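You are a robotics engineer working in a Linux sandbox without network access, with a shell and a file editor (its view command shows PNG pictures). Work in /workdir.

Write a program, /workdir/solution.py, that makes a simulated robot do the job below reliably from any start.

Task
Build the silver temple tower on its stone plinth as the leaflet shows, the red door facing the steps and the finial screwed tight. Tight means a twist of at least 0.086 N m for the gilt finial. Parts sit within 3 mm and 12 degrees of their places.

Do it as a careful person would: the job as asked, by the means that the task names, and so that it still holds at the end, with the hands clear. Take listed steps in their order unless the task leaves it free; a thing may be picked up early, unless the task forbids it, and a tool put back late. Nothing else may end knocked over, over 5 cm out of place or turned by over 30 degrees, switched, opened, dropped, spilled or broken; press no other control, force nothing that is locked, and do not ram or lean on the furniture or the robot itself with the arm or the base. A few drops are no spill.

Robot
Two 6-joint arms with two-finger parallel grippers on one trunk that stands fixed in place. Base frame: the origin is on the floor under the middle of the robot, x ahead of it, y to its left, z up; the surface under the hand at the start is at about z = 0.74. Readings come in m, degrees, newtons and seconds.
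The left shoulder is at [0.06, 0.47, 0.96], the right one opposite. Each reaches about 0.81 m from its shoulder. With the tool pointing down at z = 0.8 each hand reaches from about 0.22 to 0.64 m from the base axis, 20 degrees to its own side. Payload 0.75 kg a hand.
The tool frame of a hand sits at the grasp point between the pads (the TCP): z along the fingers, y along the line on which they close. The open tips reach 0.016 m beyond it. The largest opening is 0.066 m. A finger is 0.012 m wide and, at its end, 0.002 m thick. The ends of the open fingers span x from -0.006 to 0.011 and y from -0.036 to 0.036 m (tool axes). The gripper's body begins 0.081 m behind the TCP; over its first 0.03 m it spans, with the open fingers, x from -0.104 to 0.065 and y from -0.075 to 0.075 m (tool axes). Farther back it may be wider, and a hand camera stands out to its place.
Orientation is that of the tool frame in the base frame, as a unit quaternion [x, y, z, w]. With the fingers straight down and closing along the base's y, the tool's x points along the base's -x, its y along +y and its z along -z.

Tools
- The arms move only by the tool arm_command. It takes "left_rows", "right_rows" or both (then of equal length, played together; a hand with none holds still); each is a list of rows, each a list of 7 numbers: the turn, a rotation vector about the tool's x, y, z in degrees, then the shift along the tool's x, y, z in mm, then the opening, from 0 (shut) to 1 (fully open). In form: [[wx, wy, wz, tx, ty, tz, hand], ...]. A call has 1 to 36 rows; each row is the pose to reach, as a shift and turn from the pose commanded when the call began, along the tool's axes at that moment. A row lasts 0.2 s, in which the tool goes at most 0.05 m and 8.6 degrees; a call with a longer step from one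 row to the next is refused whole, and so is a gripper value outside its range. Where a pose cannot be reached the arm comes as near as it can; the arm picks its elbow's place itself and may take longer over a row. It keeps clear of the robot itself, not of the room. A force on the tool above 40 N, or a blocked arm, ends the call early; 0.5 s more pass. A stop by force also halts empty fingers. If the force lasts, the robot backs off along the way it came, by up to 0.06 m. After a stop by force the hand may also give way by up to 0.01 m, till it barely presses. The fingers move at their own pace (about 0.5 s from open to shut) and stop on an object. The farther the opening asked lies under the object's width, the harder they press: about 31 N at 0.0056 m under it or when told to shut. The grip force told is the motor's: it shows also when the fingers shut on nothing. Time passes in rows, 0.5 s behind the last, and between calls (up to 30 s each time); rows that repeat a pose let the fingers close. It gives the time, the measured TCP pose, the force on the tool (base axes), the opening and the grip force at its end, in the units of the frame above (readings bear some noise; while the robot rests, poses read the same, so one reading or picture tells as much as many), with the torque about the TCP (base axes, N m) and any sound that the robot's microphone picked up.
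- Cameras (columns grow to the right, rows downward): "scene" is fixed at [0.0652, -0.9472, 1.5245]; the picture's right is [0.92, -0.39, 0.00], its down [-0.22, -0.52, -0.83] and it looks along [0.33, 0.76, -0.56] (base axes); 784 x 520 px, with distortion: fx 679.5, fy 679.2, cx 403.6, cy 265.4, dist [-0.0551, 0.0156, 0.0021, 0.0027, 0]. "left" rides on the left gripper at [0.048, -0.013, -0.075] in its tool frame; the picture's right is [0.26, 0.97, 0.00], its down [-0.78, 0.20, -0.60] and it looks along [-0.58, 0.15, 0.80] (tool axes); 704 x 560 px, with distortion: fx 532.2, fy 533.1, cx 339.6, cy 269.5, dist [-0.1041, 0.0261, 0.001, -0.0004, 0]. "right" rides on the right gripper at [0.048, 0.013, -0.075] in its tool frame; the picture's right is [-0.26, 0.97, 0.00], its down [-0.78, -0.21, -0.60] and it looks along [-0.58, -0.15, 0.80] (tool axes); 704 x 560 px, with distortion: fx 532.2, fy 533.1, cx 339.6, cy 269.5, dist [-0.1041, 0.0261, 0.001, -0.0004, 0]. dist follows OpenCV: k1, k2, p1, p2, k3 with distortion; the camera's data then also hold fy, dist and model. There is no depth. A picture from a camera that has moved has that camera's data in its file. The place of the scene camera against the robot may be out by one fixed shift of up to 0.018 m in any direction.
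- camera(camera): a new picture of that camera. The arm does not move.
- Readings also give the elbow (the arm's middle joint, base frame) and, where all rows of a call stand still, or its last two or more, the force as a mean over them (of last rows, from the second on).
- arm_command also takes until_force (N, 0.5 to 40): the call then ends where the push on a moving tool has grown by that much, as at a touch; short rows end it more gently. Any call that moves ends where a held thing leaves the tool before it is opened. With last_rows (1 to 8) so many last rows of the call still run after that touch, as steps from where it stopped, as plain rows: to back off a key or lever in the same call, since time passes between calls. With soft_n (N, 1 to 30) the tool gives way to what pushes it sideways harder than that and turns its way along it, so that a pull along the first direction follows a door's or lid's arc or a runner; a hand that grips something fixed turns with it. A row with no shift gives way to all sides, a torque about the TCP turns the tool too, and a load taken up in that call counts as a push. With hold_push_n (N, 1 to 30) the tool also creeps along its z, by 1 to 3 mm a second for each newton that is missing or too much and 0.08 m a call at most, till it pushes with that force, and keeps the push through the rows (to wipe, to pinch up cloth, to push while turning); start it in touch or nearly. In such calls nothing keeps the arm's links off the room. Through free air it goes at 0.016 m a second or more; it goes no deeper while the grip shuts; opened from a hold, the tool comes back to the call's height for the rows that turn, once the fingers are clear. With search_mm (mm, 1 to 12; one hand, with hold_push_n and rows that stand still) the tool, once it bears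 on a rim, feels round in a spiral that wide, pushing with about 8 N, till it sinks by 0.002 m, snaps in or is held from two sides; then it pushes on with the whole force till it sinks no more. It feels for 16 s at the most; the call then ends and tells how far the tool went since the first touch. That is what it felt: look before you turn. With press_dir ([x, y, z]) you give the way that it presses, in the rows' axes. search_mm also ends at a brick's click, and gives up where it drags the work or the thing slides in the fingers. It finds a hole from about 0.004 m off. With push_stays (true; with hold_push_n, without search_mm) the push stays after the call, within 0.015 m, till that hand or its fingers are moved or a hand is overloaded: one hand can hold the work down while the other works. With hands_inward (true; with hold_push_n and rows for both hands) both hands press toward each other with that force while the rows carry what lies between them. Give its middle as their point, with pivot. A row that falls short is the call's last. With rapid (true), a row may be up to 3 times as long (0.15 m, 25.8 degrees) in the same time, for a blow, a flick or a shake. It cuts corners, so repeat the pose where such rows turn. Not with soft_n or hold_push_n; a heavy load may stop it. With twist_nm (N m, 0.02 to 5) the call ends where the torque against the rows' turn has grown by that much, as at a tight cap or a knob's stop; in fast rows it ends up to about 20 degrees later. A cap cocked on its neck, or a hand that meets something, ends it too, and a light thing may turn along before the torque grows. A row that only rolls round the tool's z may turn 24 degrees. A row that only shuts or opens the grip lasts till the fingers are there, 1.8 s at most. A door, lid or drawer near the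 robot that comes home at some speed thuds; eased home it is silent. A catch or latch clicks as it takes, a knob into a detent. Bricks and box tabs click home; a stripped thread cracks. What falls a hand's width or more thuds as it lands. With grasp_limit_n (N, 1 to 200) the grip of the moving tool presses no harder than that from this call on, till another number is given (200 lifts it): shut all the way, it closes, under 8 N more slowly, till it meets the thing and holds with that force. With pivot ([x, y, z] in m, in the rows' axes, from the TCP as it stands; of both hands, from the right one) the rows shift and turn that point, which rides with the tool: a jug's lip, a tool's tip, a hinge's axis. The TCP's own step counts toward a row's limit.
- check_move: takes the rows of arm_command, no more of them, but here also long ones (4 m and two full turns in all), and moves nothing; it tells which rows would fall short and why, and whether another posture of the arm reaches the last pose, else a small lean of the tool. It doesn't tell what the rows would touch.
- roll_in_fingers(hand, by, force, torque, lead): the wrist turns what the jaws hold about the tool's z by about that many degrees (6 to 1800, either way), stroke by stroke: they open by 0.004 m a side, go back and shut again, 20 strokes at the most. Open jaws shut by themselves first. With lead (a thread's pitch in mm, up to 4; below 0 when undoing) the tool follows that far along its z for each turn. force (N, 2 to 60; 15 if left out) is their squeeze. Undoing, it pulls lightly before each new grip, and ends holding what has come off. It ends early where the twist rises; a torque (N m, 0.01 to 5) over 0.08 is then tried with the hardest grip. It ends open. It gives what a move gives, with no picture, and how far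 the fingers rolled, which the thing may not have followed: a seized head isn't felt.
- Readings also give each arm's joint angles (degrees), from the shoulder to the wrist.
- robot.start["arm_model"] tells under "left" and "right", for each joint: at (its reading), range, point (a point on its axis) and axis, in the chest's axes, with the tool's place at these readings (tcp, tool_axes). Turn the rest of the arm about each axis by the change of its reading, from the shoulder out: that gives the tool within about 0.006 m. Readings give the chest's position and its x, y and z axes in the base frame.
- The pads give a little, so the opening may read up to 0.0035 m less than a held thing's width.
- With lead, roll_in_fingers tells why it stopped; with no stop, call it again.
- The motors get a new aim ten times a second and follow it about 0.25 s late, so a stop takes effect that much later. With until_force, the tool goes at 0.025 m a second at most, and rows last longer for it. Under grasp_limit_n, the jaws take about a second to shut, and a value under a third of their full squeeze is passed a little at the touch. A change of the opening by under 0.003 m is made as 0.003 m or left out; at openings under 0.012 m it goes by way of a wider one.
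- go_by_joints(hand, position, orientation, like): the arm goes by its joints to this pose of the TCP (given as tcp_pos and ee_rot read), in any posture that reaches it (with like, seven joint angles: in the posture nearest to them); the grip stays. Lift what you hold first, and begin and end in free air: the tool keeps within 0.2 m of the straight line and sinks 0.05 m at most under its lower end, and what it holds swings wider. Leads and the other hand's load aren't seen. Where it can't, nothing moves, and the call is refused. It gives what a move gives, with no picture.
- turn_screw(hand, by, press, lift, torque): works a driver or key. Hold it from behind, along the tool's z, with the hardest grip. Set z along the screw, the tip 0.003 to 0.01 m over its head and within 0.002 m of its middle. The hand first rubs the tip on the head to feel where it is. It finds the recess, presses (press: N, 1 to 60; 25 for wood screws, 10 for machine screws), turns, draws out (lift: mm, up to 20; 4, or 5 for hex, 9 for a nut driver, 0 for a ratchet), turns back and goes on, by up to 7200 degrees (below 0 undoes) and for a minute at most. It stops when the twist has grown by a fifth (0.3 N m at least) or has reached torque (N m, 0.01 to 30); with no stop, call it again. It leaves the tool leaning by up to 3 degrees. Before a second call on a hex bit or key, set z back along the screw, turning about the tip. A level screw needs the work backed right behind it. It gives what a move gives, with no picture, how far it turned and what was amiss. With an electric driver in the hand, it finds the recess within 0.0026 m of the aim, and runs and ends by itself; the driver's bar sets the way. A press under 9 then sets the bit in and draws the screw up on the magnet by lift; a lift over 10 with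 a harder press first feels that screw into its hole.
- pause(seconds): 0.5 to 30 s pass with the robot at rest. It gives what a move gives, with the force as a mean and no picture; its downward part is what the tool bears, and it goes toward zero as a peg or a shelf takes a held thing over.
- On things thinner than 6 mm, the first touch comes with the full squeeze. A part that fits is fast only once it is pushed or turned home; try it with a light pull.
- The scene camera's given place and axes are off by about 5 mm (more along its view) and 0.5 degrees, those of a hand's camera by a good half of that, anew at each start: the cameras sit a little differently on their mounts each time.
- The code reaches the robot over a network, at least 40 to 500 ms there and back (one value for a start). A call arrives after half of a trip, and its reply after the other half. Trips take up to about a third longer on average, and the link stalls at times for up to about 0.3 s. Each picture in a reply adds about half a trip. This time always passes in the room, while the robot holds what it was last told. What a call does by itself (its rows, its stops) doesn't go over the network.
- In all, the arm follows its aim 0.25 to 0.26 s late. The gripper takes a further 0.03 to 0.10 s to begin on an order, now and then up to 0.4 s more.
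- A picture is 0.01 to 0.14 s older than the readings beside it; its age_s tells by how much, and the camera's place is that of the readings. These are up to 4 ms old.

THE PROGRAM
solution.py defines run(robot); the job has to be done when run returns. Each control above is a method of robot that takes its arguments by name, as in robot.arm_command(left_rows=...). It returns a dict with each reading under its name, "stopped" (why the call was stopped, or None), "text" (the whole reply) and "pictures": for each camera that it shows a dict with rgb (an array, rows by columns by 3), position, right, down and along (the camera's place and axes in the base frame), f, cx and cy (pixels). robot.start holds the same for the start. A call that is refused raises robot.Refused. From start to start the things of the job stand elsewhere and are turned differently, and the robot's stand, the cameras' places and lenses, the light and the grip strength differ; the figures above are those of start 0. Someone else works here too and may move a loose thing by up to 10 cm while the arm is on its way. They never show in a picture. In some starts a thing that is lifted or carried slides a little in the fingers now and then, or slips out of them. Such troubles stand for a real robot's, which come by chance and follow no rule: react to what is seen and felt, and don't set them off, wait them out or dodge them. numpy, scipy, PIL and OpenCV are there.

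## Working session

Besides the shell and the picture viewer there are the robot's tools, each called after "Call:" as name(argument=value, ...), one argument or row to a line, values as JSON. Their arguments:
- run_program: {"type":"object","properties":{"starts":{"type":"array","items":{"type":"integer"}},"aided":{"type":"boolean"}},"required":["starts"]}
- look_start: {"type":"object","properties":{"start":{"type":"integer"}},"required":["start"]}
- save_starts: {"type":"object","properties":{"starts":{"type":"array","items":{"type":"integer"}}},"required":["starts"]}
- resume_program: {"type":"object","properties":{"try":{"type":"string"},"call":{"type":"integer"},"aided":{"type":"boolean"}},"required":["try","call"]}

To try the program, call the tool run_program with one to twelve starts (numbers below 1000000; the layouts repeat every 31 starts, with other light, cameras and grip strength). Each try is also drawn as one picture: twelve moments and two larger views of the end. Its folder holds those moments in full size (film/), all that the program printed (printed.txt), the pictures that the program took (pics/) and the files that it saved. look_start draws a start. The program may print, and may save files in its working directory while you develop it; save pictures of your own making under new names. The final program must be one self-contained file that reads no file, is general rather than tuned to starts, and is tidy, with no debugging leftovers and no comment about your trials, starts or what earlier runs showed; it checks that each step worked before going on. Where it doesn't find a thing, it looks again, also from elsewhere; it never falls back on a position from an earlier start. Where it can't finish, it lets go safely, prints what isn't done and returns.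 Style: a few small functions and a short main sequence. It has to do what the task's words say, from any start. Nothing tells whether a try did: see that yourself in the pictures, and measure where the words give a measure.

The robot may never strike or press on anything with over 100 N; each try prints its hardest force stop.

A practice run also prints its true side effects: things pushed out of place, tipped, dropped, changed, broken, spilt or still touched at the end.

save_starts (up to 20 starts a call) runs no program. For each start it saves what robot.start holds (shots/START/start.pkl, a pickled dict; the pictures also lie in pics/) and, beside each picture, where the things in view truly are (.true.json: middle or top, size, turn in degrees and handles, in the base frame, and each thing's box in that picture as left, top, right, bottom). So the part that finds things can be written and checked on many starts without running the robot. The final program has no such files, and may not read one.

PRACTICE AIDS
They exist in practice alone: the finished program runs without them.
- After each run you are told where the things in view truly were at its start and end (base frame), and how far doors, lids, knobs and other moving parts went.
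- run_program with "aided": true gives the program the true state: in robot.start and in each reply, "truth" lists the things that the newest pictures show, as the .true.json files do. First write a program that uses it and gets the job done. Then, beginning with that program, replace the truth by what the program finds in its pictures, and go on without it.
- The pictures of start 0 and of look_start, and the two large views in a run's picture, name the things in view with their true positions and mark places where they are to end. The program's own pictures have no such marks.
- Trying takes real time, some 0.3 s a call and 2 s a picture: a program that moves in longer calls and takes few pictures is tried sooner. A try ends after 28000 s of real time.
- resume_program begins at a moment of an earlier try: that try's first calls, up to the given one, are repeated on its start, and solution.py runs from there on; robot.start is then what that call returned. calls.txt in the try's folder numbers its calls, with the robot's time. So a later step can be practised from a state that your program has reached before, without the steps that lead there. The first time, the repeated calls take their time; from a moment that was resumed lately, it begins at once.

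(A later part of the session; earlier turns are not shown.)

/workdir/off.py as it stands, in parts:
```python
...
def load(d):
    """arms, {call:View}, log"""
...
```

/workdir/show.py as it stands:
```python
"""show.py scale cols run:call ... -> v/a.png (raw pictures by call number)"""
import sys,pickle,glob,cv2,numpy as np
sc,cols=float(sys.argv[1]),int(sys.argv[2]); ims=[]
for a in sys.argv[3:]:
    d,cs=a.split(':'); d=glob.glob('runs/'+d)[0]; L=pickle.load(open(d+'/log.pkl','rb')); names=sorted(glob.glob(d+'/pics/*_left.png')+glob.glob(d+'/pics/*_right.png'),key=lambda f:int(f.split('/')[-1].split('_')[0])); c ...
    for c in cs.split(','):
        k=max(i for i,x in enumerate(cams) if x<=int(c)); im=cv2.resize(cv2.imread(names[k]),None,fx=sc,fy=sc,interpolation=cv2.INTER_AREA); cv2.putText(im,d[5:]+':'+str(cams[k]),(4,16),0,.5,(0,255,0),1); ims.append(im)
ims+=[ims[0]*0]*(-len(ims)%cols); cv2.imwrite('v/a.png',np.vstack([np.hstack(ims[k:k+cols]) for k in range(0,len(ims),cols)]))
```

Call:
run_program(
  starts=[28,0,5],
)

```text
start 28: the program ran to its end; ended at 1544 s after 806 calls; force stops 2, the hardest at 40 N; side effects: tw finial on the floor; picture: runs/018_start28/film.png
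truly, at the start (base frame, m): stone plinth middle [0.396, 0.065, 0.851], turned 171.0 degrees; silver terrace middle [0.513, -0.27, 0.747], turned -161.0 degrees; silver shrine room middle [0.256, 0.119, 0.755], turned -153.0 degrees; widest silver roof middle [0.54, 0.041, 0.748], turned 131.0 degrees; gilt spacer middle [0.341, -0.055, 0.745], turned 76.0 degrees; wide silver roof middle [0.475, -0.158, 0.748], turned 49.0 degrees; gilt spacer middle [0.535, 0.168, 0.745], turned 39.0 degrees; medium silver roof middle [0.401, -0.06, 0.748], turned 90.0 degrees; gilt spacer middle [0.477, -0.09, 0.745], turned 102.0 degrees; narrow silver roof middle [0.558, -0.177, 0.748], turned -110.0 degrees; gilt spacer middle [0.304, 0.179, 0.745], turned -166.0 degrees; narrowest silver roof middle [0.266, -0.31, 0.748], turned -156.0 degrees; silver crown block middle [0.393, -0.211, 0.745], turned 80.0 degrees; gilt finial middle [0.3, -0.184, 0.749], turned 82.0 degrees; yellow calico mop middle [0.325, -0.405, 0.748], turned -90.0 degrees; red polish stick middle [0.259, -0.42, 0.767], turned -100.0 degrees
truly, at the end (base frame, m): stone plinth middle [0.393, 0.062, 0.851], turned 169.0 degrees; silver terrace middle [0.391, 0.053, 0.775], turned 169.0 degrees; widest silver roof middle [0.391, 0.054, 0.82], turned 79.0 degrees; wide silver roof middle [0.391, 0.054, 0.848], turned -11.0 degrees; medium silver roof middle [0.391, 0.054, 0.876], turned 169.0 degrees; narrow silver roof middle [0.391, 0.054, 0.904], turned -101.0 degrees; narrowest silver roof middle [0.391, 0.054, 0.932], turned 79.0 degrees; silver crown block middle [0.391, 0.054, 0.945], turned -13.0 degrees; red polish stick middle [0.259, -0.42, 0.767], turned -100.0 degrees; blue polish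 stick middle [0.259, -0.484, 0.767], turned -93.0 degrees; tan polish stick middle [0.259, -0.548, 0.767], turned -86.0 degrees; white finishing mop middle [0.325, -0.475, 0.748], turned -90.0 degrees; yellow calico mop middle [0.325, -0.405, 0.748], turned -90.0 degrees; black bristle mop middle [0.325, -0.545, 0.748], turned -90.0 degrees; green polish stick middle [0.259, -0.612, 0.767], turned -79.0 degrees; leaflet middle [0.739, -0.069, 0.873], turned -95.0 degrees
    0.      0.0007]
 [-0.0091 -0.     -1.      0.0225]
 [ 0.      0.      0.      1.    ]]
 794 sink 0.218 [ 1.1  0.9  2.5  0.1  0.2 -0. ]
  [call 795 roll_in_fingers stopped: the grip shut on nothing]
 795 rolled _elbow: [-0.0709, -0.4802, 1.2359]
chest position: [-0.0002, 0.0001, 0.96]
chest axes: [[1.0, 0.0, 0.0], [0.0, 1.0, 0.0], [0.0, 0.0, 1.0]]
heard: thud, thud
stops so far: 2, the hardest at 40 N
fingers rolled: 200.0
strokes: 2
stopped: the grip shut on nothing [  3.2  -1.8  -2.9   2.    1.  139.9]
  [call 797 roll_in_fingers stopped: the arm has no room for the strokes]
 797 rolled right_elbow: [-0.072, -0.48, 1.2361]
chest position: [-0.0001, 0.0001, 0.96]
chest axes: [[1.0, 0.0, -0.0001], [0.0, 1.0, 0.0], [0.0001, 0.0, 1.0]]
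stops so far: 2, the hardest at 40 N
fingers rolled: 3.0
strokes: 3
stopped: the arm has no room for the strokes [  3.3  -2.   -5.3   1.9   0.7 140. ]
  [call 799 roll_in_fingers stopped: the arm has no room for the strokes]
 799 rolled -0.5]
right_elbow: [-0.072, -0.48, 1.2361]
chest position: [-0.0002, 0.0001, 0.96]
chest axes: [[1.0, 0.0, 0.0], [0.0, 1.0, 0.0], [0.0, 0.0, 1.0]]
stops so far: 2, the hardest at 40 N
fingers rolled: 14.0
strokes: 3
stopped: the arm has no room for the strokes [  4.4  -1.2  -4.8   1.4   0.5 159.9]
  [call 801 roll_in_fingers stopped: the arm has no room for the strokes]
 801 rolled -0.5]
right_elbow: [-0.072, -0.48, 1.2361]
chest position: [-0.0002, 0.0001, 0.96]
chest axes: [[1.0, 0.0, 0.0], [0.0, 1.0, 0.0], [0.0, 0.0, 1.0]]
stops so far: 2, the hardest at 40 N
fingers rolled: 63.0
strokes: 4
stopped: the arm has no room for the strokes [  5.4  -0.1  -5.8   1.4  -0.2 146.6]
  [call 803 roll_in_fingers stopped: the force on the tool changed by as much as was asked; the commanded pose is now the measured one]
 803 rolled 0.0002, 0.0001, 0.96]
chest axes: [[1.0, 0.0, 0.0], [0.0, 1.0, 0.0], [0.0, 0.0, 1.0]]
stops so far: 2, the hardest at 40 N
stopped: the force on the tool changed by as much as was asked; the commanded pose is now the measured one
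fingers rolled: 1.0
strokes: 1 [  7.   -0.6  47.6   1.7  -1.3 174.9]
  [call 805 roll_in_fingers stopped: the jaws are shut, and hold nothing]
 805 rolled  -0.5]
right_elbow: [-0.072, -0.48, 1.2361]
chest position: [-0.0002, 0.0001, 0.96]
chest axes: [[1.0, 0.0, 0.0], [0.0, 1.0, 0.0], [0.0, 0.0, 1.0]]
stops so far: 2, the hardest at 40 N
fingers rolled: 0.0
strokes: 0
stopped: the jaws are shut, and hold nothing [  7.2   0.   51.    1.7  -1.8 174.9]

start 0: the program ran to its end; ended at 1648 s after 776 calls; force stops 0; side effects: tw finial is still touched; picture: runs/018_start0/film.png
truly, at the start (base frame, m): stone plinth middle [0.417, 0.02, 0.851], turned 99.0 degrees; silver terrace middle [0.539, 0.017, 0.747], turned -13.0 degrees; silver shrine room middle [0.292, -0.177, 0.755], turned -87.0 degrees; widest silver roof middle [0.3, 0.16, 0.748], turned -104.0 degrees; gilt spacer middle [0.257, -0.011, 0.745], turned -95.0 degrees; wide silver roof middle [0.533, -0.24, 0.748], turned -129.0 degrees; gilt spacer middle [0.534, 0.178, 0.745], turned 150.0 degrees; medium silver roof middle [0.307, 0.303, 0.748], turned -74.0 degrees; gilt spacer middle [0.29, -0.106, 0.745], turned 72.0 degrees; narrow silver roof middle [0.604, -0.133, 0.748], turned 16.0 degrees; gilt spacer middle [0.479, -0.168, 0.745], turned 140.0 degrees; narrowest silver roof middle [0.355, -0.276, 0.748], turned 144.0 degrees; silver crown block middle [0.311, -0.044, 0.745], turned 19.0 degrees; gilt finial middle [0.467, -0.088, 0.749], turned 21.0 degrees; red polish stick middle [0.259, -0.42, 0.767], turned -100.0 degrees
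truly, at the end (base frame, m): stone plinth middle [0.39, 0.043, 0.851], turned 100.0 degrees; silver terrace middle [0.381, 0.042, 0.775], turned 9.0 degrees; silver shrine room middle [0.381, 0.041, 0.797], turned 100.0 degrees; widest silver roof middle [0.381, 0.041, 0.82], turned 10.0 degrees; wide silver roof middle [0.381, 0.042, 0.848], turned -81.0 degrees; medium silver roof middle [0.381, 0.042, 0.876], turned 100.0 degrees; narrow silver roof middle [0.381, 0.042, 0.904], turned 100.0 degrees; gilt spacer middle [0.381, 0.042, 0.918], turned 10.0 degrees; narrowest silver roof middle [0.381, 0.042, 0.932], turned 10.0 degrees; silver crown block middle [0.381, 0.042, 0.945], turned -75.0 degrees; gilt finial middle [0.381, 0.042, 0.973], turned 126.0 degrees; red polish stick middle [0.259, -0.42, 0.767], turned -100.0 degrees; blue polish stick middle [0.259, -0.484, 0.767], turned -93.0 degrees; white finishing mop middle [0.325, -0.475, 0.748], turned -90.0 degrees; yellow calico mop middle [0.325, -0.405, 0.748], turned -90.0 degrees; leaflet middle [0.775, 0.006, 0.873], turned -92.0 degrees
 [ 0.     -1.      0.      0.0004]
 [ 0.0325 -0.     -0.9995  0.02  ]
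 [ 0.      0.      0.      1.    ]]
 764 sink 0.218 [-0.1 -0.4  0.5 -0.1 -0.1  0.1]
  [call 765 roll_in_fingers stopped: the arm has no room for the strokes]
 765 rolled es: [4.6, -36.4, 0.0, 109.7, 0.4, 80.6, -0.6]
right_elbow: [-0.07, -0.4798, 1.2368]
chest position: [-0.0, -0.0, 0.96]
chest axes: [[1.0, 0.0, 0.0], [0.0, 1.0, 0.0], [0.0, 0.0, 1.0]]
fingers rolled: 133.0
strokes: 5
stopped: the arm has no room for the strokes [   2.1    1.5   -4.2    3.6   -1.9 -149.9]
  [call 767 roll_in_fingers stopped: the arm has no room for the strokes]
 767 rolled gles: [4.6, -36.5, 0.0, 109.7, 0.4, 80.6, -0.6]
right_elbow: [-0.07, -0.4798, 1.2368]
chest position: [-0.0, -0.0, 0.96]
chest axes: [[1.0, 0.0, 0.0], [0.0, 1.0, 0.0], [0.0, 0.0, 1.0]]
fingers rolled: 3.0
strokes: 3
stopped: the arm has no room for the strokes [   1.7    1.2   -4.5    3.3   -3.5 -150.3]
  [call 769 roll_in_fingers stopped: the arm has no room for the strokes]
 769 rolled gles: [4.6, -36.5, 0.0, 109.7, 0.4, 80.6, -0.5]
right_elbow: [-0.07, -0.4798, 1.2368]
chest position: [-0.0, -0.0, 0.96]
chest axes: [[1.0, 0.0, 0.0], [0.0, 1.0, 0.0], [0.0, 0.0, 1.0]]
fingers rolled: 3.0
strokes: 3
stopped: the arm has no room for the strokes [   2.2    1.3   -4.1    3.5   -4.3 -150.6]
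  [call 771 roll_in_fingers stopped: the arm has no room for the strokes]
 771 rolled gles: [4.6, -36.5, 0.0, 109.7, 0.4, 80.6, -0.5]
right_elbow: [-0.07, -0.4798, 1.2368]
chest position: [-0.0, -0.0, 0.96]
chest axes: [[1.0, 0.0, 0.0], [0.0, 1.0, 0.0], [0.0, 0.0, 1.0]]
fingers rolled: 3.0
strokes: 3
stopped: the arm has no room for the strokes [   3.1    2.    -3.6    3.8   -4.6 -150.7]
  [call 773 roll_in_fingers stopped: the arm has no room for the strokes]
 773 rolled gles: [4.6, -36.5, 0.0, 109.7, 0.4, 80.6, -0.5]
right_elbow: [-0.07, -0.4798, 1.2368]
chest position: [-0.0, -0.0, 0.96]
chest axes: [[1.0, 0.0, 0.0], [0.0, 1.0, 0.0], [0.0, 0.0, 1.0]]
fingers rolled: 3.0
strokes: 3
stopped: the arm has no room for the strokes [   3.2    1.6   -3.8    3.5   -5.9 -150.2]
  [call 775 roll_in_fingers stopped: the arm has no room for the strokes]
 775 rolled es: [4.6, -36.5, 0.0, 109.7, 0.4, 80.6, -0.5]
right_elbow: [-0.0702, -0.4802, 1.236]
chest position: [-0.0, -0.0, 0.96]
chest axes: [[1.0, 0.0, 0.0], [0.0, 1.0, 0.0], [0.0, 0.0, 1.0]]
fingers rolled: 53.0
strokes: 4
stopped: the arm has no room for the strokes [   3.     1.4    2.3    2.5   -5.4 -143.1]

start 5: the program ran to its end; ended at 550 s after 282 calls; force stops 0; side effects: none; picture: runs/018_start5/film.png
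truly, at the start (base frame, m): stone plinth middle [0.465, 0.051, 0.851], turned -176.0 degrees; silver terrace middle [0.609, -0.027, 0.747], turned 24.0 degrees; silver shrine room middle [0.617, 0.064, 0.755], turned -10.0 degrees; widest silver roof middle [0.622, 0.285, 0.748], turned 132.0 degrees; gilt spacer middle [0.467, -0.062, 0.745], turned 18.0 degrees; wide silver roof middle [0.537, -0.224, 0.748], turned 97.0 degrees; gilt spacer middle [0.357, 0.222, 0.745], turned -123.0 degrees; medium silver roof middle [0.295, -0.03, 0.748], turned -138.0 degrees; gilt spacer middle [0.552, -0.162, 0.745], turned 17.0 degrees; narrow silver roof middle [0.643, -0.192, 0.748], turned -128.0 degrees; gilt spacer middle [0.416, 0.257, 0.745], turned -155.0 degrees; narrowest silver roof middle [0.358, -0.152, 0.748], turned -163.0 degrees; silver crown block middle [0.444, -0.169, 0.745], turned -100.0 degrees; gilt finial middle [0.43, -0.257, 0.749], turned -53.0 degrees; knurled steel nut middle [0.322, 0.44, 0.753], turned -90.0 degrees; small brass gear middle [0.407, 0.445, 0.752], turned -90.0 degrees
truly, at the end (base frame, m): stone plinth middle [0.406, 0.079, 0.851], turned -175.0 degrees; silver terrace middle [0.406, 0.07, 0.775], turned 95.0 degrees; widest silver roof middle [0.407, 0.07, 0.82], turned 5.0 degrees; gilt spacer middle [0.449, 0.056, 0.773], turned 95.0 degrees; wide silver roof middle [0.537, -0.224, 0.748], turned 97.0 degrees; gilt spacer middle [0.357, 0.222, 0.745], turned -123.0 degrees; medium silver roof middle [0.295, -0.03, 0.748], turned -138.0 degrees; gilt spacer middle [0.552, -0.162, 0.745], turned 17.0 degrees; narrow silver roof middle [0.643, -0.192, 0.748], turned -128.0 degrees; gilt spacer middle [0.416, 0.257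, 0.745], turned -155.0 degrees; narrowest silver roof middle [0.358, -0.152, 0.748], turned -163.0 degrees; silver crown block middle [0.444, -0.169, 0.745], turned -100.0 degrees; gilt finial middle [0.43, -0.257, 0.749], turned -53.0 degrees; knurled steel nut middle [0.322, 0.44, 0.753], turned -90.0 degrees; knurled steel nut middle [0.322, 0.495, 0.753], turned -90.0 degrees; knurled steel nut middle [0.322, 0.55, 0.753], turned -90.0 degrees
0.   0.  -0.1] 1.2
 127 door 3 0.29 -10
 127 MOVE shrine room left tilt 40 0 [0.618 0.065 0.755] -> [0.57  0.155 0.74 ]
 132 refit shrine room [ 0.4 -0.8  0.   0.   0.   0.1] 2.03
 139 at grasp [-0.1  0.1 -0.8 -0.  -0.  -0.4]
 151 MOVE shrine room left tilt 33 0 [0.57  0.155 0.755] -> [0.407 0.071 0.782]
 155 refit shrine room [ 1.1 -1.2  0.   0.   0.   0.4] 1.94
 163 at grasp [-0.2  0.9 -0.  -0.1 -0.  -0.2]
 166 held [-0.1 -0.7  0.7 -1.1  0.  -0. ] 1.59
 171 held [ 0.   0.6 -0.2  1.4 -0.  -0. ] 1.42
 173 held [ 0.   0.4 -0.1  0.7 -0.  -0. ] 1.36
 173 rod [-0.027  0.022] [ 0.018 -0.03 ] [-0.5 -0.4] 1.0
 177 held [-0.  -0.1  0.  -0.1 -0.   0. ] 1.23
 180 sink 0.214 [ 1.  -0.4  0.  -0.1  0.4 -0.3]
 187 sink 0.2 [-0.3 -0.2  1.7  0.   0.1 -0.4]
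 188 sink 0.168 [ 0.4  0.   1.6  0.1  0.2 -0.5]
 189 sink 0.136 [-0.1 -0.1  2.3  0.1  0.3 -0.5]
 190 sink 0.105 [-0.5 -0.2  2.  -0.1  0.2 -0.4]
 191 sink 0.073 [-0.8  0.   1.7 -0.2  0.2 -0.5]
 192 sink 0.041 [-0.6 -0.1  1.9 -0.2  0.2 -0.4]
 197 refit plinth [ 0.2  0.3  0.   0.   0.  -0.4] 0.48
 197 sits shrine room [-0.7 -0.1 -0.6  0.   0.   1.1] 0.5
 197 MOVE widest roof left tilt 37 0 [0.623 0.286 0.748] -> [0.407 0.071 0.812]
 200 refit widest roof [ 0.1 -0.4  0.   0.   0.   0.1] 1.11
 205 at grasp [ 0.1 -0.6  0.8  0.   0.2  0.1]
 208 held [-0.6  0.1  1.9  0.  -0.4 -0. ] 0.92
 212 held [-0.   0.  -0.2  0.  -0.4  0. ] 0.72
 214 held [ 0.   0.   0.  -0.   0.1  0. ] 0.87
 214 rod [-0.052  0.019] [ 0.028 -0.048] [-0.1  0.6] 0.82
 218 held [ 0.   0.  -0.1  0.  -0.  -0. ] 0.83
 225 sink 0.214 [ 1.  -0.1  0.3  0.2 -0.1 -0.1]
 229 sink 0.2 [ 0.3  0.9  2.4  0.4 -0.3 -0.1]
 230 sink 0.168 [ 0.4 -0.   2.   0.3 -0.1  0. ]
 231 sink 0.135 [-0.5  0.3  1.3  0.3 -0.  -0.1]
 232 sink 0.103 [0.4 1.  0.7 0.3 0.1 0.1]
 233 sink 0.071 [ 0.4  1.1  2.3  0.3 -0.1 -0. ]
 238 refit plinth [0.3 0.6 0.  0.  0.  0.1] 0.61
 238 sits widest roof [-0.5 -0.4  1.3  0.   0.   0.4] 0.99
 238 MOVE spacer right tilt 37 0 [ 0.467 -0.062  0.746] -> [0.406 0.071 0.829]
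 243 refit spacer [-0.1  0.5  0.   0.   0.  -0.1] 1.48
 252 at grasp [-0.9  0.6  0.8 -0.  -0.2  0.6]
 255 held [ 1.2 -0.3 -0.5  0.  -1.2 -0. ] 1.09
 260 held [-0.  -0.2  1.  -0.  -0.2  0. ] 1.27
 262 held [ 0.  -0.  -0.1 -0.  -0.6 -0. ] 0.72
 262 rod [-0.035  0.   ] [ 0.042 -0.015] [0.7 0.2] 0.26
Trying again, as the rod is not where it should be.
Trying again, as no clear way for the right arm.
Trying again, as no clear way for the right arm.
Trying again, as no clear way for the right arm.
```

```bash
cd /workdir; grep -n "MOVE\|Trying\|stopped\|sits\| rod \|found" runs/018_start28/printed.txt | cut -c1-150 | head -70; grep -n -A28 "MOVE finial" runs/018_start28/printed.txt | cut -c1-150 | head -50
```

```text
3:  44 found 13 of 13 plinth [0.398 0.055] 170
4:  44 MOVE terrace right tilt 37 0 [ 0.516 -0.271  0.747] -> [0.398 0.055 0.768]
10:  66 rod [0.023 0.039] [-0.052 -0.019] [ 0.1 -0.1] 0.95
21: 101 sits terrace [ 0.7  0.3  0.4  0.   0.  -0.7] 1.09
26: 107 MOVE shrine room right tilt 37 0 [0.26  0.119 0.755] -> [0.399 0.055 0.782]
32: 122 rod [0.013 0.022] [-0.034 -0.029] [-0.3 -0.1] 1.26
42: 154 sits shrine room [ 0.1  0.5  0.5  0.   0.  -0.9] 0.19
43: 154 MOVE widest roof left tilt 20 0 [0.544 0.039 0.748] -> [0.52 0.08 0.74]
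46: 181 MOVE widest roof left tilt 37 0 [0.52  0.08  0.748] -> [0.398 0.055 0.812]
52: 203 rod [-0.042  0.035] [ 0.01  -0.054] [-0.8  0.9] 0.78
61: 234 sits widest roof [ 0.3 -1.1  1.9  0.   0.   0.4] 1.0
62: 234 MOVE spacer right tilt 37 0 [ 0.344 -0.056  0.746] -> [0.397 0.055 0.829]
68: 254 rod [0.013 0.022] [-0.018 -0.03 ] [ 0.7 -0.4] 1.02
77: 280 sits spacer [-1.1 -0.  -0.4  0.   0.  -0.1] 0.94
78: 280 MOVE wide roof right tilt 37 0 [ 0.478 -0.159  0.748] -> [0.398 0.054 0.84 ]
84: 298 rod [0.023 0.039] [-0.052 -0.019] [ 0.6 -0.4] 0.72
93: 328 sits wide roof [-0.6 -0.5  0.4  0.   0.  -0.1] 0.5
94: 328 MOVE spacer left tilt 37 0 [0.308 0.178 0.746] -> [0.398 0.054 0.857]
100: 349 rod [0.025 0.   ] [-0.035  0.   ] [-0.1 -0.3] 0.78
108: 366 sits spacer [ 0.6 -0.9 -0.8  0.   0.  -1.1] 0.76
109: 366 MOVE medium roof right tilt 37 0 [ 0.404 -0.061  0.748] -> [0.398 0.053 0.868]
115: 392 rod [0.018 0.03 ] [-0.042 -0.015] [0.1 0.4] 0.65
123: 420 sits medium roof [-0.2  0.6  0.7  0.   0.   0.1] 0.49
124: 420 MOVE spacer right tilt 37 0 [ 0.48  -0.091  0.746] -> [0.398 0.054 0.885]
130: 438 rod [0.013 0.022] [-0.018 -0.03 ] [ 0.7 -0.5] 1.07
137: 460 sits spacer [-0.5  0.8 -0.   0.   0.  -0. ] 0.96
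138: 460 MOVE narrow roof right tilt 37 0 [ 0.561 -0.178  0.748] -> [0.398 0.054 0.896]
144: 479 rod [0.027 0.022] [-0.042 -0.015] [ 0.6 -0.7] 1.06
151: 505 sits narrow roof [-0.6  0.6 -0.3  0.   0.  -0.6] 0.69
152: 505 MOVE spacer left tilt 33 0 [0.539 0.166 0.746] -> [0.397 0.053 0.913]
158: 526 rod [0.004 0.025] [-0.004 -0.025] [0.  0.2] 1.12
165: 549 sits spacer [ 0.4 -1.3 -0.4  0.   0.   0. ] 0.78
166: 549 MOVE narrowest roof right tilt 37 0 [ 0.268 -0.311  0.748] -> [0.398 0.053 0.924]
172: 571 rod [-0.004  0.025] [ 0.008 -0.044] [0.2 1.2] 0.86
178: 601 sits narrowest roof [-0.3  0.8  0.3  0.   0.  -0. ] 0.86
179: 601 MOVE crown block right tilt 37 0 [ 0.395 -0.213  0.745] -> [0.398 0.053 0.941]
185: 616 rod [0.013 0.022] [-0.018 -0.03 ] [ 0.1 -0.3] 1.08
191: 648 sits crown block [-0.4  0.9  0.3  0.   0.   0.1] 0.72
192: 648 MOVE finial right tilt 42 0 [ 0.303 -0.185  0.749] -> [ 0.27 -0.07  0.74]
195: 671 MOVE finial left tilt 0 0 [ 0.27  -0.07   0.758] -> [0.397 0.053 0.951]
201: 695 rod [0.023 0.009] [-0.008  0.044] [ 1.  -0.9] 0.72
207:  [call 699 arm_command stopped: stopped in row 4 (left hand): the force on the tool passed its limit at 40 N (the readings are from after the sto
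208:Trying again, as stopped in row 4 (left hand): the force on the tool passed its limit at 40 N (the readings are from after the stop); the commande
209:  [call 704 arm_command stopped: stopped in row 3 (left hand): the force on the tool passed its limit at 40 N (the readings are from after the sto
210:Trying again, as stopped in row 3 (left hand): the force on the tool passed its limit at 40 N (the readings are from after the stop); the commande
213: 756 found 1 of 1 plinth [0.398 0.053] 170
214: 756 MOVE finial left tilt 0 0 [ 0.267 -0.063  0.758] -> [0.398 0.053 0.951]
220: 780 rod [0.023 0.009] [-0.008  0.044] [-0.3  0.2] 1.13
227:  [call 795 roll_in_fingers stopped: the grip shut on nothing]
235:stopped: the grip shut on nothing [  3.2  -1.8  -2.9   2.    1.  139.9]
236:  [call 797 roll_in_fingers stopped: the arm has no room for the strokes]
243:stopped: the arm has no room for the strokes [  3.3  -2.   -5.3   1.9   0.7 140. ]
244:  [call 799 roll_in_fingers stopped: the arm has no room for the strokes]
252:stopped: the arm has no room for the strokes [  4.4  -1.2  -4.8   1.4   0.5 159.9]
253:  [call 801 roll_in_fingers stopped: the arm has no room for the strokes]
261:stopped: the arm has no room for the strokes [  5.4  -0.1  -5.8   1.4  -0.2 146.6]
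262:  [call 803 roll_in_fingers stopped: the force on the tool changed by as much as was asked; the commanded pose is now the measured one]
266:stopped: the force on the tool changed by as much as was asked; the commanded pose is now the measured one
269:  [call 805 roll_in_fingers stopped: the jaws are shut, and hold nothing]
277:stopped: the jaws are shut, and hold nothing [  7.2   0.   51.    1.7  -1.8 174.9]
192: 648 MOVE finial right tilt 42 0 [ 0.303 -0.185  0.749] -> [ 0.27 -0.07  0.74]
193- 651 refit finial [ 0.  -0.7  0.2 -1.1  0.  -0. ] 0.65
194- 660 at grasp [ 0.2 -0.4  1.  -0.1  0.1  0. ]
195: 671 MOVE finial left tilt 0 0 [ 0.27  -0.07   0.758] -> [0.397 0.053 0.951]
196- 676 refit finial [0.5 1.2 0.  0.  0.  0. ] 0.49
197- 687 at grasp [ 1.6 -0.3  0.7  0.2  0.5  0. ]
198- 690 held [-2.  -0.2  1.7 -0.   2.7  0. ] 0.63
199- 693 held [-0.4 -0.2 -1.3  0.   0.1 -0. ] 0.68
200- 695 held [-0.1 -0.  -0.1 -0.  -0.1 -0. ] 0.73
201- 695 rod [0.023 0.009] [-0.008  0.044] [ 1.  -0.9] 0.72
202- 698 held [-0.   0.   0.   0.   0.4 -0. ] 0.68
203- 698 finial in tool [[ 0.9985  0.      0.0541 -0.0026]
204- [ 0.     -1.      0.      0.0004]
205- [ 0.0541 -0.     -0.9985  0.0177]
206- [ 0.      0.      0.      1.    ]]
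207-  [call 699 arm_command stopped: stopped in row 4 (left hand): the force on the tool passed its limit at 40 N (the readings are from after the sto
208-Trying again, as stopped in row 4 (left hand): the force on the tool passed its limit at 40 N (the readings are from after the stop); the commande
209-  [call 704 arm_command stopped: stopped in row 3 (left hand): the force on the tool passed its limit at 40 N (the readings are from after the sto
210-Trying again, as stopped in row 3 (left hand): the force on the tool passed its limit at 40 N (the readings are from after the stop); the commande
211- 756 plinth [(array([0.0059, 0.0045]), array([0.392, 0.048]), np.float64(0.65)), (array([-0.0004,  0.0091]), array([0.164, 0.352]), np.float64(-0.
212- 756 finial [(array([ 0.2672, -0.0634]), np.float64(2.68)), (array([0.3621, 0.4434]), np.float64(1.51)), (array([ 0.329 , -0.4008]), np.float64(1.
213- 756 found 1 of 1 plinth [0.398 0.053] 170
214: 756 MOVE finial left tilt 0 0 [ 0.267 -0.063  0.758] -> [0.398 0.053 0.951]
215- 761 refit finial [0.2 0.4 0.  0.  0.  0. ] 0.35
216- 771 at grasp [ 0.4 -0.  -0.6  0.1  0.1  0.2]
217- 774 held [-1.  -0.4 -2.  -0.   1.5  0. ] 0.6
218- 778 held [-0.3 -0.3 -2.   0.  -1.8 -0. ] 0.71
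219- 780 held [-0.1 -0.  -0.4  0.  -0.5  0. ] 0.71
220- 780 rod [0.023 0.009] [-0.008  0.044] [-0.3  0.2] 1.13
221- 786 held [-0.1 -0.  -0.1 -0.   0.2  0. ] 0.68
222- 786 finial in tool [[ 1.     -0.     -0.0091 -0.0016]
223- [ 0.     -1.      0.      0.0007]
224- [-0.0091 -0.     -1.      0.0225]
225- [ 0.      0.      0.      1.    ]]
226- 794 sink 0.218 [ 1.1  0.9  2.5  0.1  0.2 -0. ]
227-  [call 795 roll_in_fingers stopped: the grip shut on nothing]
228- 795 rolled _elbow: [-0.0709, -0.4802, 1.2359]
229-chest position: [-0.0002, 0.0001, 0.96]
230-chest axes: [[1.0, 0.0, 0.0], [0.0, 1.0, 0.0], [0.0, 0.0, 1.0]]
231-heard: thud, thud
232-stops so far: 2, the hardest at 40 N
233-fingers rolled: 200.0
234-strokes: 2
235-stopped: the grip shut on nothing [  3.2  -1.8  -2.9   2.    1.  139.9]
236-  [call 797 roll_in_fingers stopped: the arm has no room for the strokes]
237- 797 rolled right_elbow: [-0.072, -0.48, 1.2361]
238-chest position: [-0.0001, 0.0001, 0.96]
239-chest axes: [[1.0, 0.0, -0.0001], [0.0, 1.0, 0.0], [0.0001, 0.0, 1.0]]
240-stops so far: 2, the hardest at 40 N
241-fingers rolled: 3.0
```

```bash
cd /workdir && grep -n "MOVE\|Trying\|sits\| rod \|found" runs/018_start0/printed.txt | cut -c1-150 | head -70; python3 show.py 0.75 3 018_start28:784,792,796 018_start0:762,766,776
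```

```text
3:  44 found 13 of 13 plinth [0.407 0.02 ] 98
8:  63 MOVE terrace right tilt 40 0 [0.538 0.018 0.747] -> [0.38  0.043 0.768]
14:  80 rod [0.008 0.044] [-0.042 -0.035] [0.4 0.5] 0.77
25: 111 sits terrace [-0.1 -0.2  0.4  0.   0.  -0.5] 1.32
28: 114 MOVE shrine room right tilt 37 0 [ 0.29  -0.175  0.755] -> [0.38  0.043 0.782]
34: 132 rod [0.018 0.03 ] [-0.023 -0.039] [0.6 0.5] 1.03
44: 162 sits shrine room [-0.  -0.6  0.3  0.   0.  -0.4] 0.42
45: 162 MOVE widest roof left tilt 37 0 [0.299 0.162 0.748] -> [0.379 0.043 0.812]
51: 183 rod [0.042 0.035] [-0.011 -0.064] [ 0.4 -0.3] 0.92
60: 210 sits widest roof [ 0.9  0.4  0.9  0.   0.  -0.4] 0.92
61: 210 MOVE spacer left tilt 15 0 [ 0.256 -0.009  0.746] -> [0.245 0.005 0.74 ]
64: 227 MOVE spacer right tilt 37 0 [0.245 0.005 0.746] -> [0.381 0.042 0.829]
70: 249 rod [0.025 0.   ] [-0.035  0.   ] [-0.7  1.1] 1.0
79: 279 sits spacer [-0.5  0.7 -0.5  0.   0.   2.1] 0.68
80: 279 MOVE wide roof right tilt 37 0 [ 0.532 -0.239  0.748] -> [0.381 0.044 0.84 ]
86: 296 rod [0.045 0.   ] [-0.042  0.035] [-1.3 -0.3] 0.92
95: 332 sits wide roof [ 1.3  0.5  0.3  0.   0.  -0.7] 0.85
96: 332 MOVE spacer right tilt 37 0 [ 0.288 -0.104  0.746] -> [0.381 0.042 0.857]
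102: 350 rod [0.025 0.   ] [-0.035  0.   ] [-1.2  0.9] 1.03
110: 377 sits spacer [-0.5  0.6 -0.8  0.   0.  -0.9] 0.66
111: 377 MOVE medium roof left tilt 37 0 [0.306 0.304 0.748] -> [0.38  0.043 0.868]
117: 398 rod [-0.042  0.015] [ 0.034 -0.029] [-0.8  0.4] 0.84
125: 423 sits medium roof [ 0.7 -0.3 -0.   0.   0.  -0. ] 0.69
126: 423 MOVE spacer left tilt 33 0 [0.533 0.179 0.746] -> [0.38  0.043 0.885]
132: 439 rod [-0.017  0.03 ] [ 0.013 -0.022] [0.1 0.6] 1.1
139: 464 sits spacer [ 0.3 -0.7 -0.3  0.   0.  -0.6] 0.8
140: 464 MOVE narrow roof right tilt 37 0 [ 0.603 -0.132  0.748] -> [0.38  0.043 0.896]
146: 485 rod [-0.006  0.034] [ 0.008 -0.044] [-0.1  0.7] 0.62
153: 508 sits narrow roof [-0.6  0.  -1.   0.   0.   0.5] 0.61
154: 508 MOVE spacer right tilt 37 0 [ 0.477 -0.167  0.746] -> [0.379 0.044 0.913]
160: 524 rod [0.025 0.   ] [-0.035  0.   ] [ 0.2 -0.7] 1.1
167: 546 sits spacer [ 0.6  0.5 -1.1  0.   0.   0.9] 1.21
168: 546 MOVE narrowest roof right tilt 37 0 [ 0.354 -0.274  0.748] -> [0.381 0.042 0.924]
174: 563 rod [0.025 0.   ] [-0.027  0.022] [-1.3  1. ] 1.01
180: 582 sits narrowest roof [-1.2  0.6 -0.9  0.   0.  -2.1] 0.95
181: 582 MOVE crown block right tilt 37 0 [ 0.31  -0.043  0.745] -> [0.381 0.044 0.941]
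187: 600 rod [0.025 0.   ] [-0.035  0.   ] [-0.7 -0.9] 1.01
193: 622 sits crown block [-0.4  0.5 -0.9  0.   0.   0.3] 0.81
194: 622 MOVE finial right tilt 15 0 [ 0.465 -0.087  0.749] -> [ 0.459 -0.131  0.749]
197: 645 MOVE finial right tilt 46 0 [ 0.445 -0.12   0.749] -> [ 0.32  -0.045  0.74 ]
199:Trying again, as the finial is not where it should be.
202: 700 found 1 of 1 plinth [0.38  0.043] 99
203: 700 MOVE finial right tilt 15 0 [ 0.444 -0.121  0.749] -> [ 0.437 -0.125  0.749]
206: 714 MOVE finial right tilt 42 0 [ 0.42  -0.12   0.749] -> [ 0.32  -0.045  0.74 ]
209: 731 MOVE finial left tilt 0 0 [ 0.32  -0.045  0.758] -> [0.38  0.043 0.951]
215: 754 rod [0.033 0.012] [-0.023 -0.009] [ 0.5 -0.2] 1.28
```

View /workdir/v/a.png

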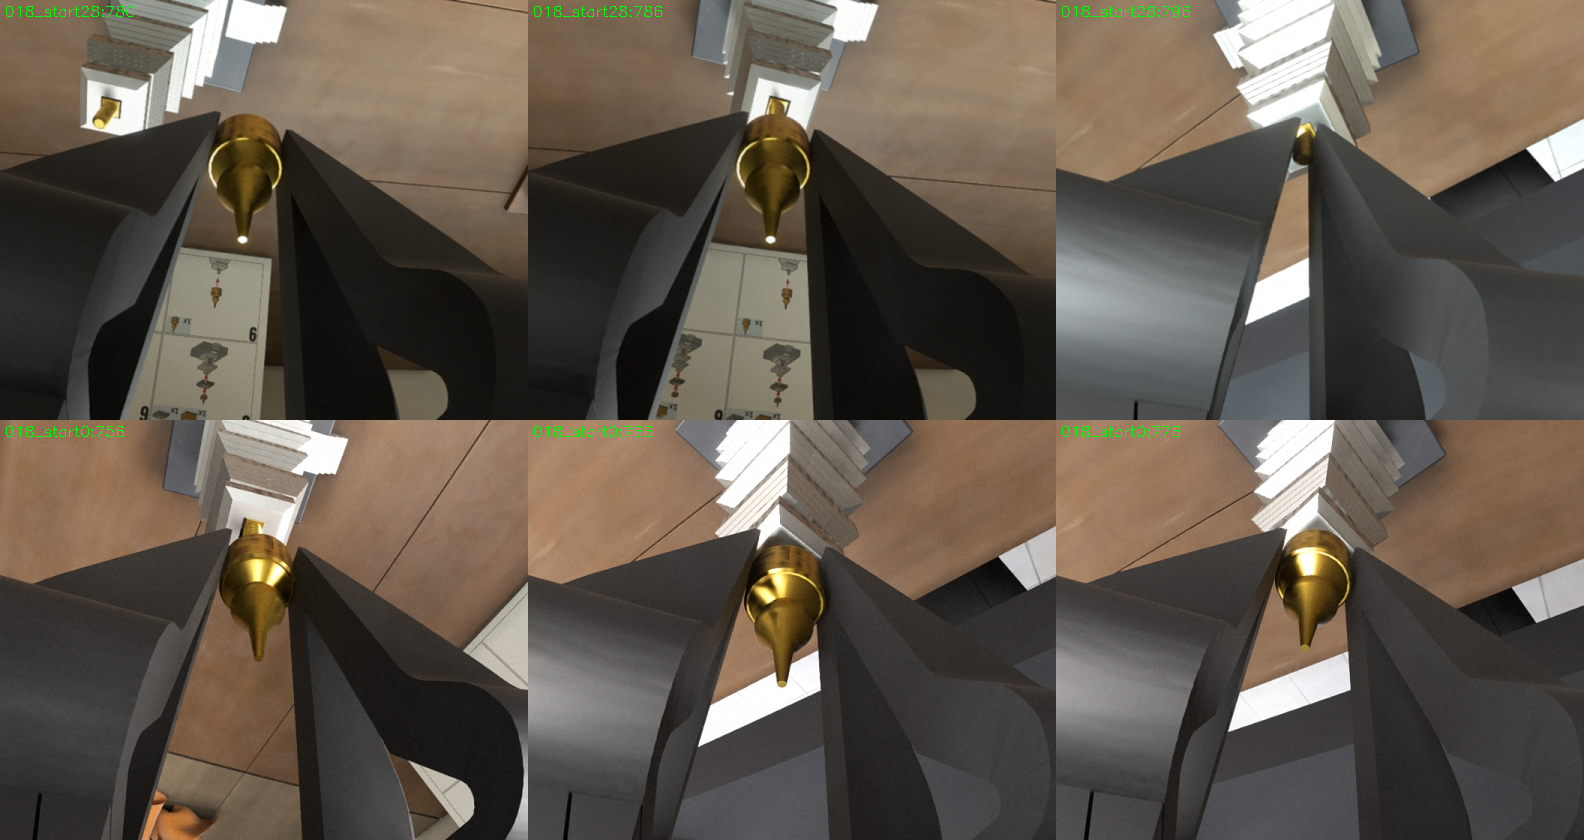

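```bash
cd /workdir && cat > lg.py <<'EOF'
"""lg.py run from to : compact log"""
import sys,pickle,glob,numpy as np
np.set_printoptions(precision=4,suppress=True,linewidth=200)
L=pickle.load(open(glob.glob('runs/'+sys.argv[1])[0]+'/log.pkl','rb'))
side='left'
for l in L[1:]:
    if int(sys.argv[2])<=l[1]<=int(sys.argv[3]):
        kw,r=l[2],l[3]
        side=kw.get('hand') or kw.get('camera') or ('left' if 'left_rows' in kw else 'right' if 'right_rows' in kw else side)
        if l[0]=='camera': print(l[1],'camera'); continue
        rows=kw.get(side+'_rows'); o={k:v for k,v in kw.items() if 'rows' not in k and k not in('hand','position','orientation','like')}
        print(l[1],l[0][:8],side[0],(len(rows),np.round(rows[-1],1).tolist()) if rows else '',o or '','t',r['time_s'],'p',r[side+'_tcp_pos'],'q',np.delete(r[side+'_joint angles'],2).tolist(),'F',r[side+'_force'],'T',r[side+'_wrist_torque'],'op',r[side+'_opening'],r[side+'_grasp_force'],r.get('heard') or '',(r['stopped'] or '')[:60],r.get('fingers rolled',''),r.get('strokes',''))
EOF
python3 lg.py 018_start28 684 705; python3 lg.py 018_start28 786 797; python3 lg.py 018_start0 760 769
```

```text
684 arm_comm l (4, [-0.3, -1.4, 0.5, -7.3, -1.0, -7.4, 0.5])  t 1198.8 p [0.2715, -0.0632, 0.7603] q [67.9, 62.5, 44.2, 1.5, 75.5, -11.8] F [-12.0, 27.9, 4.7] T [0.25, 0.12, 0.04] op 0.0318 0.0    
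685 arm_comm l (4, [-0.3, -1.5, 0.1, -2.6, -1.1, -20.9, 0.5])  t 1200.3 p [0.2699, -0.0641, 0.759] q [68.1, 62.4, 44.6, 1.4, 74.9, -11.6] F [12.5, -29.6, -8.2] T [-0.08, -0.01, 0.01] op 0.0318 0.1    
686 arm_comm l (4, [0.1, 0.6, -0.3, 3.0, 2.6, -1.3, 0.5])  t 1201.7 p [0.2695, -0.0596, 0.7589] q [68.0, 61.7, 46.0, 1.4, 74.9, -11.8] F [13.3, -32.6, -7.8] T [0.31, 0.14, 0.05] op 0.0318 0.1    
687 arm_comm l (4, [0.3, 1.7, 0.2, 2.9, -2.8, 23.1, 0.5])  t 1203.2 p [0.2697, -0.0618, 0.7601] q [68.0, 62.3, 44.6, 1.5, 75.6, -11.8] F [-12.0, 30.3, 3.5] T [-0.33, -0.21, -0.02] op 0.0318 0.0    
688 arm_comm l (3, [0.0, 0.0, -0.0, -0.0, -0.0, 0.0, 0.0])  t 1204.6 p [0.2693, -0.0623, 0.7601] q [68.0, 62.4, 44.4, 1.7, 75.7, -11.8] F [-10.6, 25.9, 3.5] T [-0.18, -0.2, 0.03] op 0.0168 27.9    
689 arm_comm l (9, [-0.8, -2.8, 0.0, -3.0, 1.8, -87.8, 0.0])  t 1207.1 p [0.2712, -0.0628, 0.8196] q [67.9, 57.5, 42.5, 1.3, 82.2, -11.8] F [-1.9, 1.9, -9.2] T [-0.29, -0.2, 0.01] op 0.0168 28.1    
690 camera
691 arm_comm l (16, [1.0, 4.9, -74.4, 101.3, 140.5, -155.8, 0.0])  t 1211.2 p [0.3953, 0.0597, 1.0006] q [49.6, 43.2, 34.8, 3.3, 105.5, 45.1] F [0.2, -0.1, 4.6] T [0.12, 0.07, 0.05] op 0.0168 29.2    
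692 arm_comm l (5, [-0.3, -0.0, 0.0, -22.7, 11.7, -0.7, 0.0])  t 1212.9 p [0.4188, 0.0692, 0.9961] q [47.0, 49.4, 24.1, 3.3, 111.2, 43.0] F [-20.2, 22.3, -10.0] T [-0.3, -0.22, 0.0] op 0.0168 27.7    
693 camera
694 arm_comm l (6, [1.5, -1.5, -0.1, 39.2, 34.2, -16.1, 0.0])  t 1215.0 p [0.3866, 0.1049, 1.0002] q [46.9, 31.0, 56.6, 3.1, 96.9, 42.0] F [20.8, -22.6, 6.1] T [0.22, 0.3, 0.0] op 0.0168 28.4    
695 camera
696 arm_comm l (6, [-1.6, 1.4, 0.2, -15.8, -47.1, 22.9, 0.0])  t 1217.2 p [0.395, 0.0598, 0.993] q [49.7, 43.4, 36.0, 3.0, 104.8, 45.2] F [-21.5, 25.8, -10.3] T [-0.31, -0.21, -0.03] op 0.0168 27.9    
697 arm_comm l (4, [0.2, 0.2, -0.2, -1.0, 0.9, -0.1, 0.0])  t 1218.7 p [0.3953, 0.0591, 0.9937] q [49.7, 43.8, 35.2, 3.0, 105.3, 45.2] F [-21.5, 25.6, -10.8] T [-0.25, -0.22, -0.02] op 0.0168 27.5    
698 camera
699 arm_comm l (4, [1.6, -1.1, 0.1, 2.7, 2.1, -11.1, 0.0])  t 1220.8 p [0.396, 0.0596, 0.9857] q [49.4, 43.5, 37.3, 3.6, 103.7, 45.0] F [-12.8, 14.2, -7.5] T [-0.23, -0.29, 0.03] op 0.0168 28.5  stopped in row 4 (left hand): the force on the tool passed i  
700 go_by_jo l   t 1221.7 p [0.3956, 0.0599, 0.9823] q [49.4, 43.8, 37.5, 3.6, 103.7, 45.0] F [-1.3, 1.2, 3.5] T [-0.04, 0.0, -0.03] op 0.0168 28.1    
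701 arm_comm l (5, [0.1, -0.3, 0.0, 1.5, 0.2, -20.0, 0.0])  t 1223.3 p [0.3948, 0.0612, 0.9978] q [49.4, 44.8, 32.6, 3.7, 107.7, 45.1] F [-21.1, 25.1, -10.6] T [-0.2, -0.33, 0.02] op 0.0168 27.8    
702 arm_comm l (16, [-4.9, 0.0, 74.3, 98.0, -133.6, 194.8, 0.0])  t 1227.2 p [0.2665, -0.0572, 0.813] q [68.5, 60.4, 38.2, 0.4, 87.4, -11.1] F [-3.3, 10.6, 2.3] T [0.19, -0.05, 0.01] op 0.0168 28.2    
703 arm_comm l (7, [0.4, 0.1, -0.3, -3.5, 3.2, 48.1, 0.0])  t 1229.3 p [0.27, -0.0587, 0.7688] q [68.1, 64.7, 38.1, 0.7, 83.0, -11.6] F [0.5, -1.5, 5.4] T [0.36, 0.07, -0.02] op 0.0168 28.0    
704 arm_comm l (4, [-0.6, -2.9, -0.0, -6.7, -1.0, -30.7, 0.0])  t 1230.5 p [0.2699, -0.0589, 0.7692] q [68.1, 64.5, 38.6, 0.8, 82.6, -11.6] F [-2.4, 6.3, -0.4] T [-0.18, -0.19, 0.0] op 0.0168 28.3  stopped in row 3 (left hand): the force on the tool passed i  
705 go_by_jo l   t 1231.4 p [0.2692, -0.0572, 0.7653] q [68.1, 64.9, 38.6, 0.8, 82.8, -11.6] F [0.1, -0.8, 4.9] T [0.29, 0.09, 0.01] op 0.0168 27.8    
786 camera
787 arm_comm l (4, [-0.1, 0.7, -0.1, 0.2, 0.5, 12.8, 0.0])  t 1388.9 p [0.3944, 0.0591, 0.9877] q [50.5, 39.8, 43.5, 0.9, 98.4, 45.3] F [22.1, -28.7, 7.8] T [0.34, 0.19, 0.04] op 0.0162 27.9    
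788 arm_comm l (4, [-1.5, 1.5, 0.4, -1.9, -1.5, 18.8, 0.0])  t 1390.3 p [0.3942, 0.0585, 0.9898] q [50.5, 39.9, 43.0, 1.0, 98.7, 45.3] F [-20.0, 24.4, -9.7] T [-0.26, -0.3, 0.01] op 0.0162 28.8    
789 arm_comm l (4, [-0.1, 0.1, 0.1, -0.5, 0.7, -0.2, 0.0])  t 1391.8 p [0.3953, 0.059, 0.9892] q [50.4, 40.6, 41.8, 1.0, 99.7, 44.8] F [-14.6, 17.3, -6.1] T [-0.22, -0.26, 0.03] op 0.0162 28.0    
790 arm_comm l (4, [1.5, -1.5, -0.6, 2.3, 1.9, -18.5, 0.0])  t 1393.2 p [0.3952, 0.06, 0.9888] q [50.4, 40.1, 42.7, 1.0, 99.2, 45.0] F [16.1, -19.8, 2.2] T [-0.07, 0.04, -0.03] op 0.0162 28.3    
791 arm_comm l (4, [0.1, -0.1, 0.2, 1.1, -1.4, -0.9, 0.0])  t 1394.7 p [0.3949, 0.0604, 0.9904] q [50.4, 39.5, 43.6, 1.0, 98.5, 45.1] F [23.8, -27.1, 7.9] T [0.26, 0.32, -0.02] op 0.0162 27.9    
792 arm_comm l (4, [-1.5, 1.5, 0.0, -1.4, -1.5, 18.6, 0.0])  t 1396.1 p [0.3944, 0.0606, 0.9869] q [50.4, 39.4, 44.3, 1.0, 98.0, 45.2] F [-1.3, 0.2, 0.3] T [-0.09, -0.21, 0.03] op 0.0162 28.1    
793 arm_comm l (4, [-0.1, 0.1, 0.0, 0.0, 0.0, 0.9, 0.0])  t 1397.5 p [0.3944, 0.0605, 0.9868] q [50.4, 39.5, 44.3, 1.0, 98.1, 45.2] F [-8.8, 11.1, -2.8] T [-0.17, -0.27, -0.01] op 0.0162 27.4    
794 arm_comm l (6, [1.5, -1.5, -0.0, 1.7, 1.4, -10.6, 0.0])  t 1399.4 p [0.3938, 0.0588, 0.9845] q [50.6, 39.4, 44.8, 1.0, 97.3, 45.3] F [19.0, -22.8, 7.0] T [0.22, 0.32, -0.06] op 0.0162 28.2    
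795 roll_in_ l  {'by': 1080, 'force': 15, 'torque': 0.12, 'lead': 0.8} t 1418.9 p [0.3951, 0.0611, 0.9721] q [50.6, 38.8, 48.2, 0.1, 94.5, -174.8] F [-3.2, 3.8, 0.2] T [-0.1, -0.07, 0.01] op 0.0045 14.0 thud, thud the grip shut on nothing 200.0 2
796 camera
797 roll_in_ l  {'by': 1080, 'force': 15, 'torque': 0.12, 'lead': 0.8} t 1441.7 p [0.3951, 0.0613, 0.9697] q [50.5, 38.8, 48.6, 0.3, 94.1, -174.8] F [-9.5, 13.8, -2.0] T [-0.35, -0.12, 0.14] op 0.0045 15.4  the arm has no room for the strokes 3.0 3
760 arm_comm l (4, [-0.8, -1.5, 0.2, -4.7, 0.1, -6.1, 0.0])  t 1460.8 p [0.3806, 0.0442, 0.985] q [52.2, 40.9, 42.0, 2.3, 98.9, -26.0] F [3.3, -3.1, -4.7] T [0.34, 0.31, -0.03] op 0.0166 30.9    
761 arm_comm l (4, [0.1, 0.3, -0.3, 1.1, -1.5, -1.7, 0.0])  t 1462.3 p [0.38, 0.0428, 0.988] q [52.3, 40.9, 41.5, 2.3, 99.1, -25.9] F [2.1, -1.9, -6.9] T [-0.43, -0.21, -0.03] op 0.0166 31.7    
762 arm_comm l (4, [0.3, 0.7, -0.0, 2.1, -0.9, 3.4, 0.0])  t 1463.8 p [0.3792, 0.0439, 0.9887] q [52.4, 40.8, 41.5, 2.2, 99.4, -25.8] F [10.3, -13.5, 0.4] T [-0.39, -0.27, -0.04] op 0.0166 30.8    
763 arm_comm l (4, [-0.2, -0.4, -0.2, -0.4, 2.5, -0.1, 0.0])  t 1465.3 p [0.3796, 0.0441, 0.9889] q [52.3, 40.8, 41.5, 2.2, 99.4, -25.7] F [15.3, -21.1, 5.0] T [0.39, 0.2, -0.03] op 0.0166 30.6    
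764 arm_comm l (6, [0.0, -0.1, -0.1, -0.7, 0.3, 8.6, 0.0])  t 1467.2 p [0.38, 0.0434, 0.9803] q [52.3, 40.7, 43.4, 2.2, 97.6, -25.7] F [18.3, -26.0, 7.0] T [0.45, 0.22, -0.03] op 0.0166 30.7    
765 roll_in_ l  {'by': 1080, 'force': 15, 'torque': 0.12, 'lead': 0.8} t 1496.3 p [0.3787, 0.0433, 0.9684] q [52.8, 38.7, 49.1, 1.2, 92.6, -175.3] F [-3.0, 4.9, -0.4] T [-0.3, -0.1, 0.08] op 0.0166 15.1  the arm has no room for the strokes 133.0 5
766 camera
767 roll_in_ l  {'by': 1080, 'force': 15, 'torque': 0.12, 'lead': 0.8} t 1519.3 p [0.3787, 0.0429, 0.9679] q [53.2, 38.5, 49.6, 0.1, 91.9, -175.3] F [4.0, -3.4, 0.6] T [-0.3, -0.11, 0.04] op 0.0166 14.7  the arm has no room for the strokes 3.0 3
768 camera
769 roll_in_ l  {'by': 1080, 'force': 15, 'torque': 0.12, 'lead': 0.8} t 1543.4 p [0.3783, 0.0433, 0.9681] q [53.5, 38.3, 49.9, -0.5, 91.8, -175.4] F [2.2, 1.2, 0.2] T [0.02, 0.13, -0.01] op 0.0166 15.3  the arm has no room for the strokes 3.0 3
```

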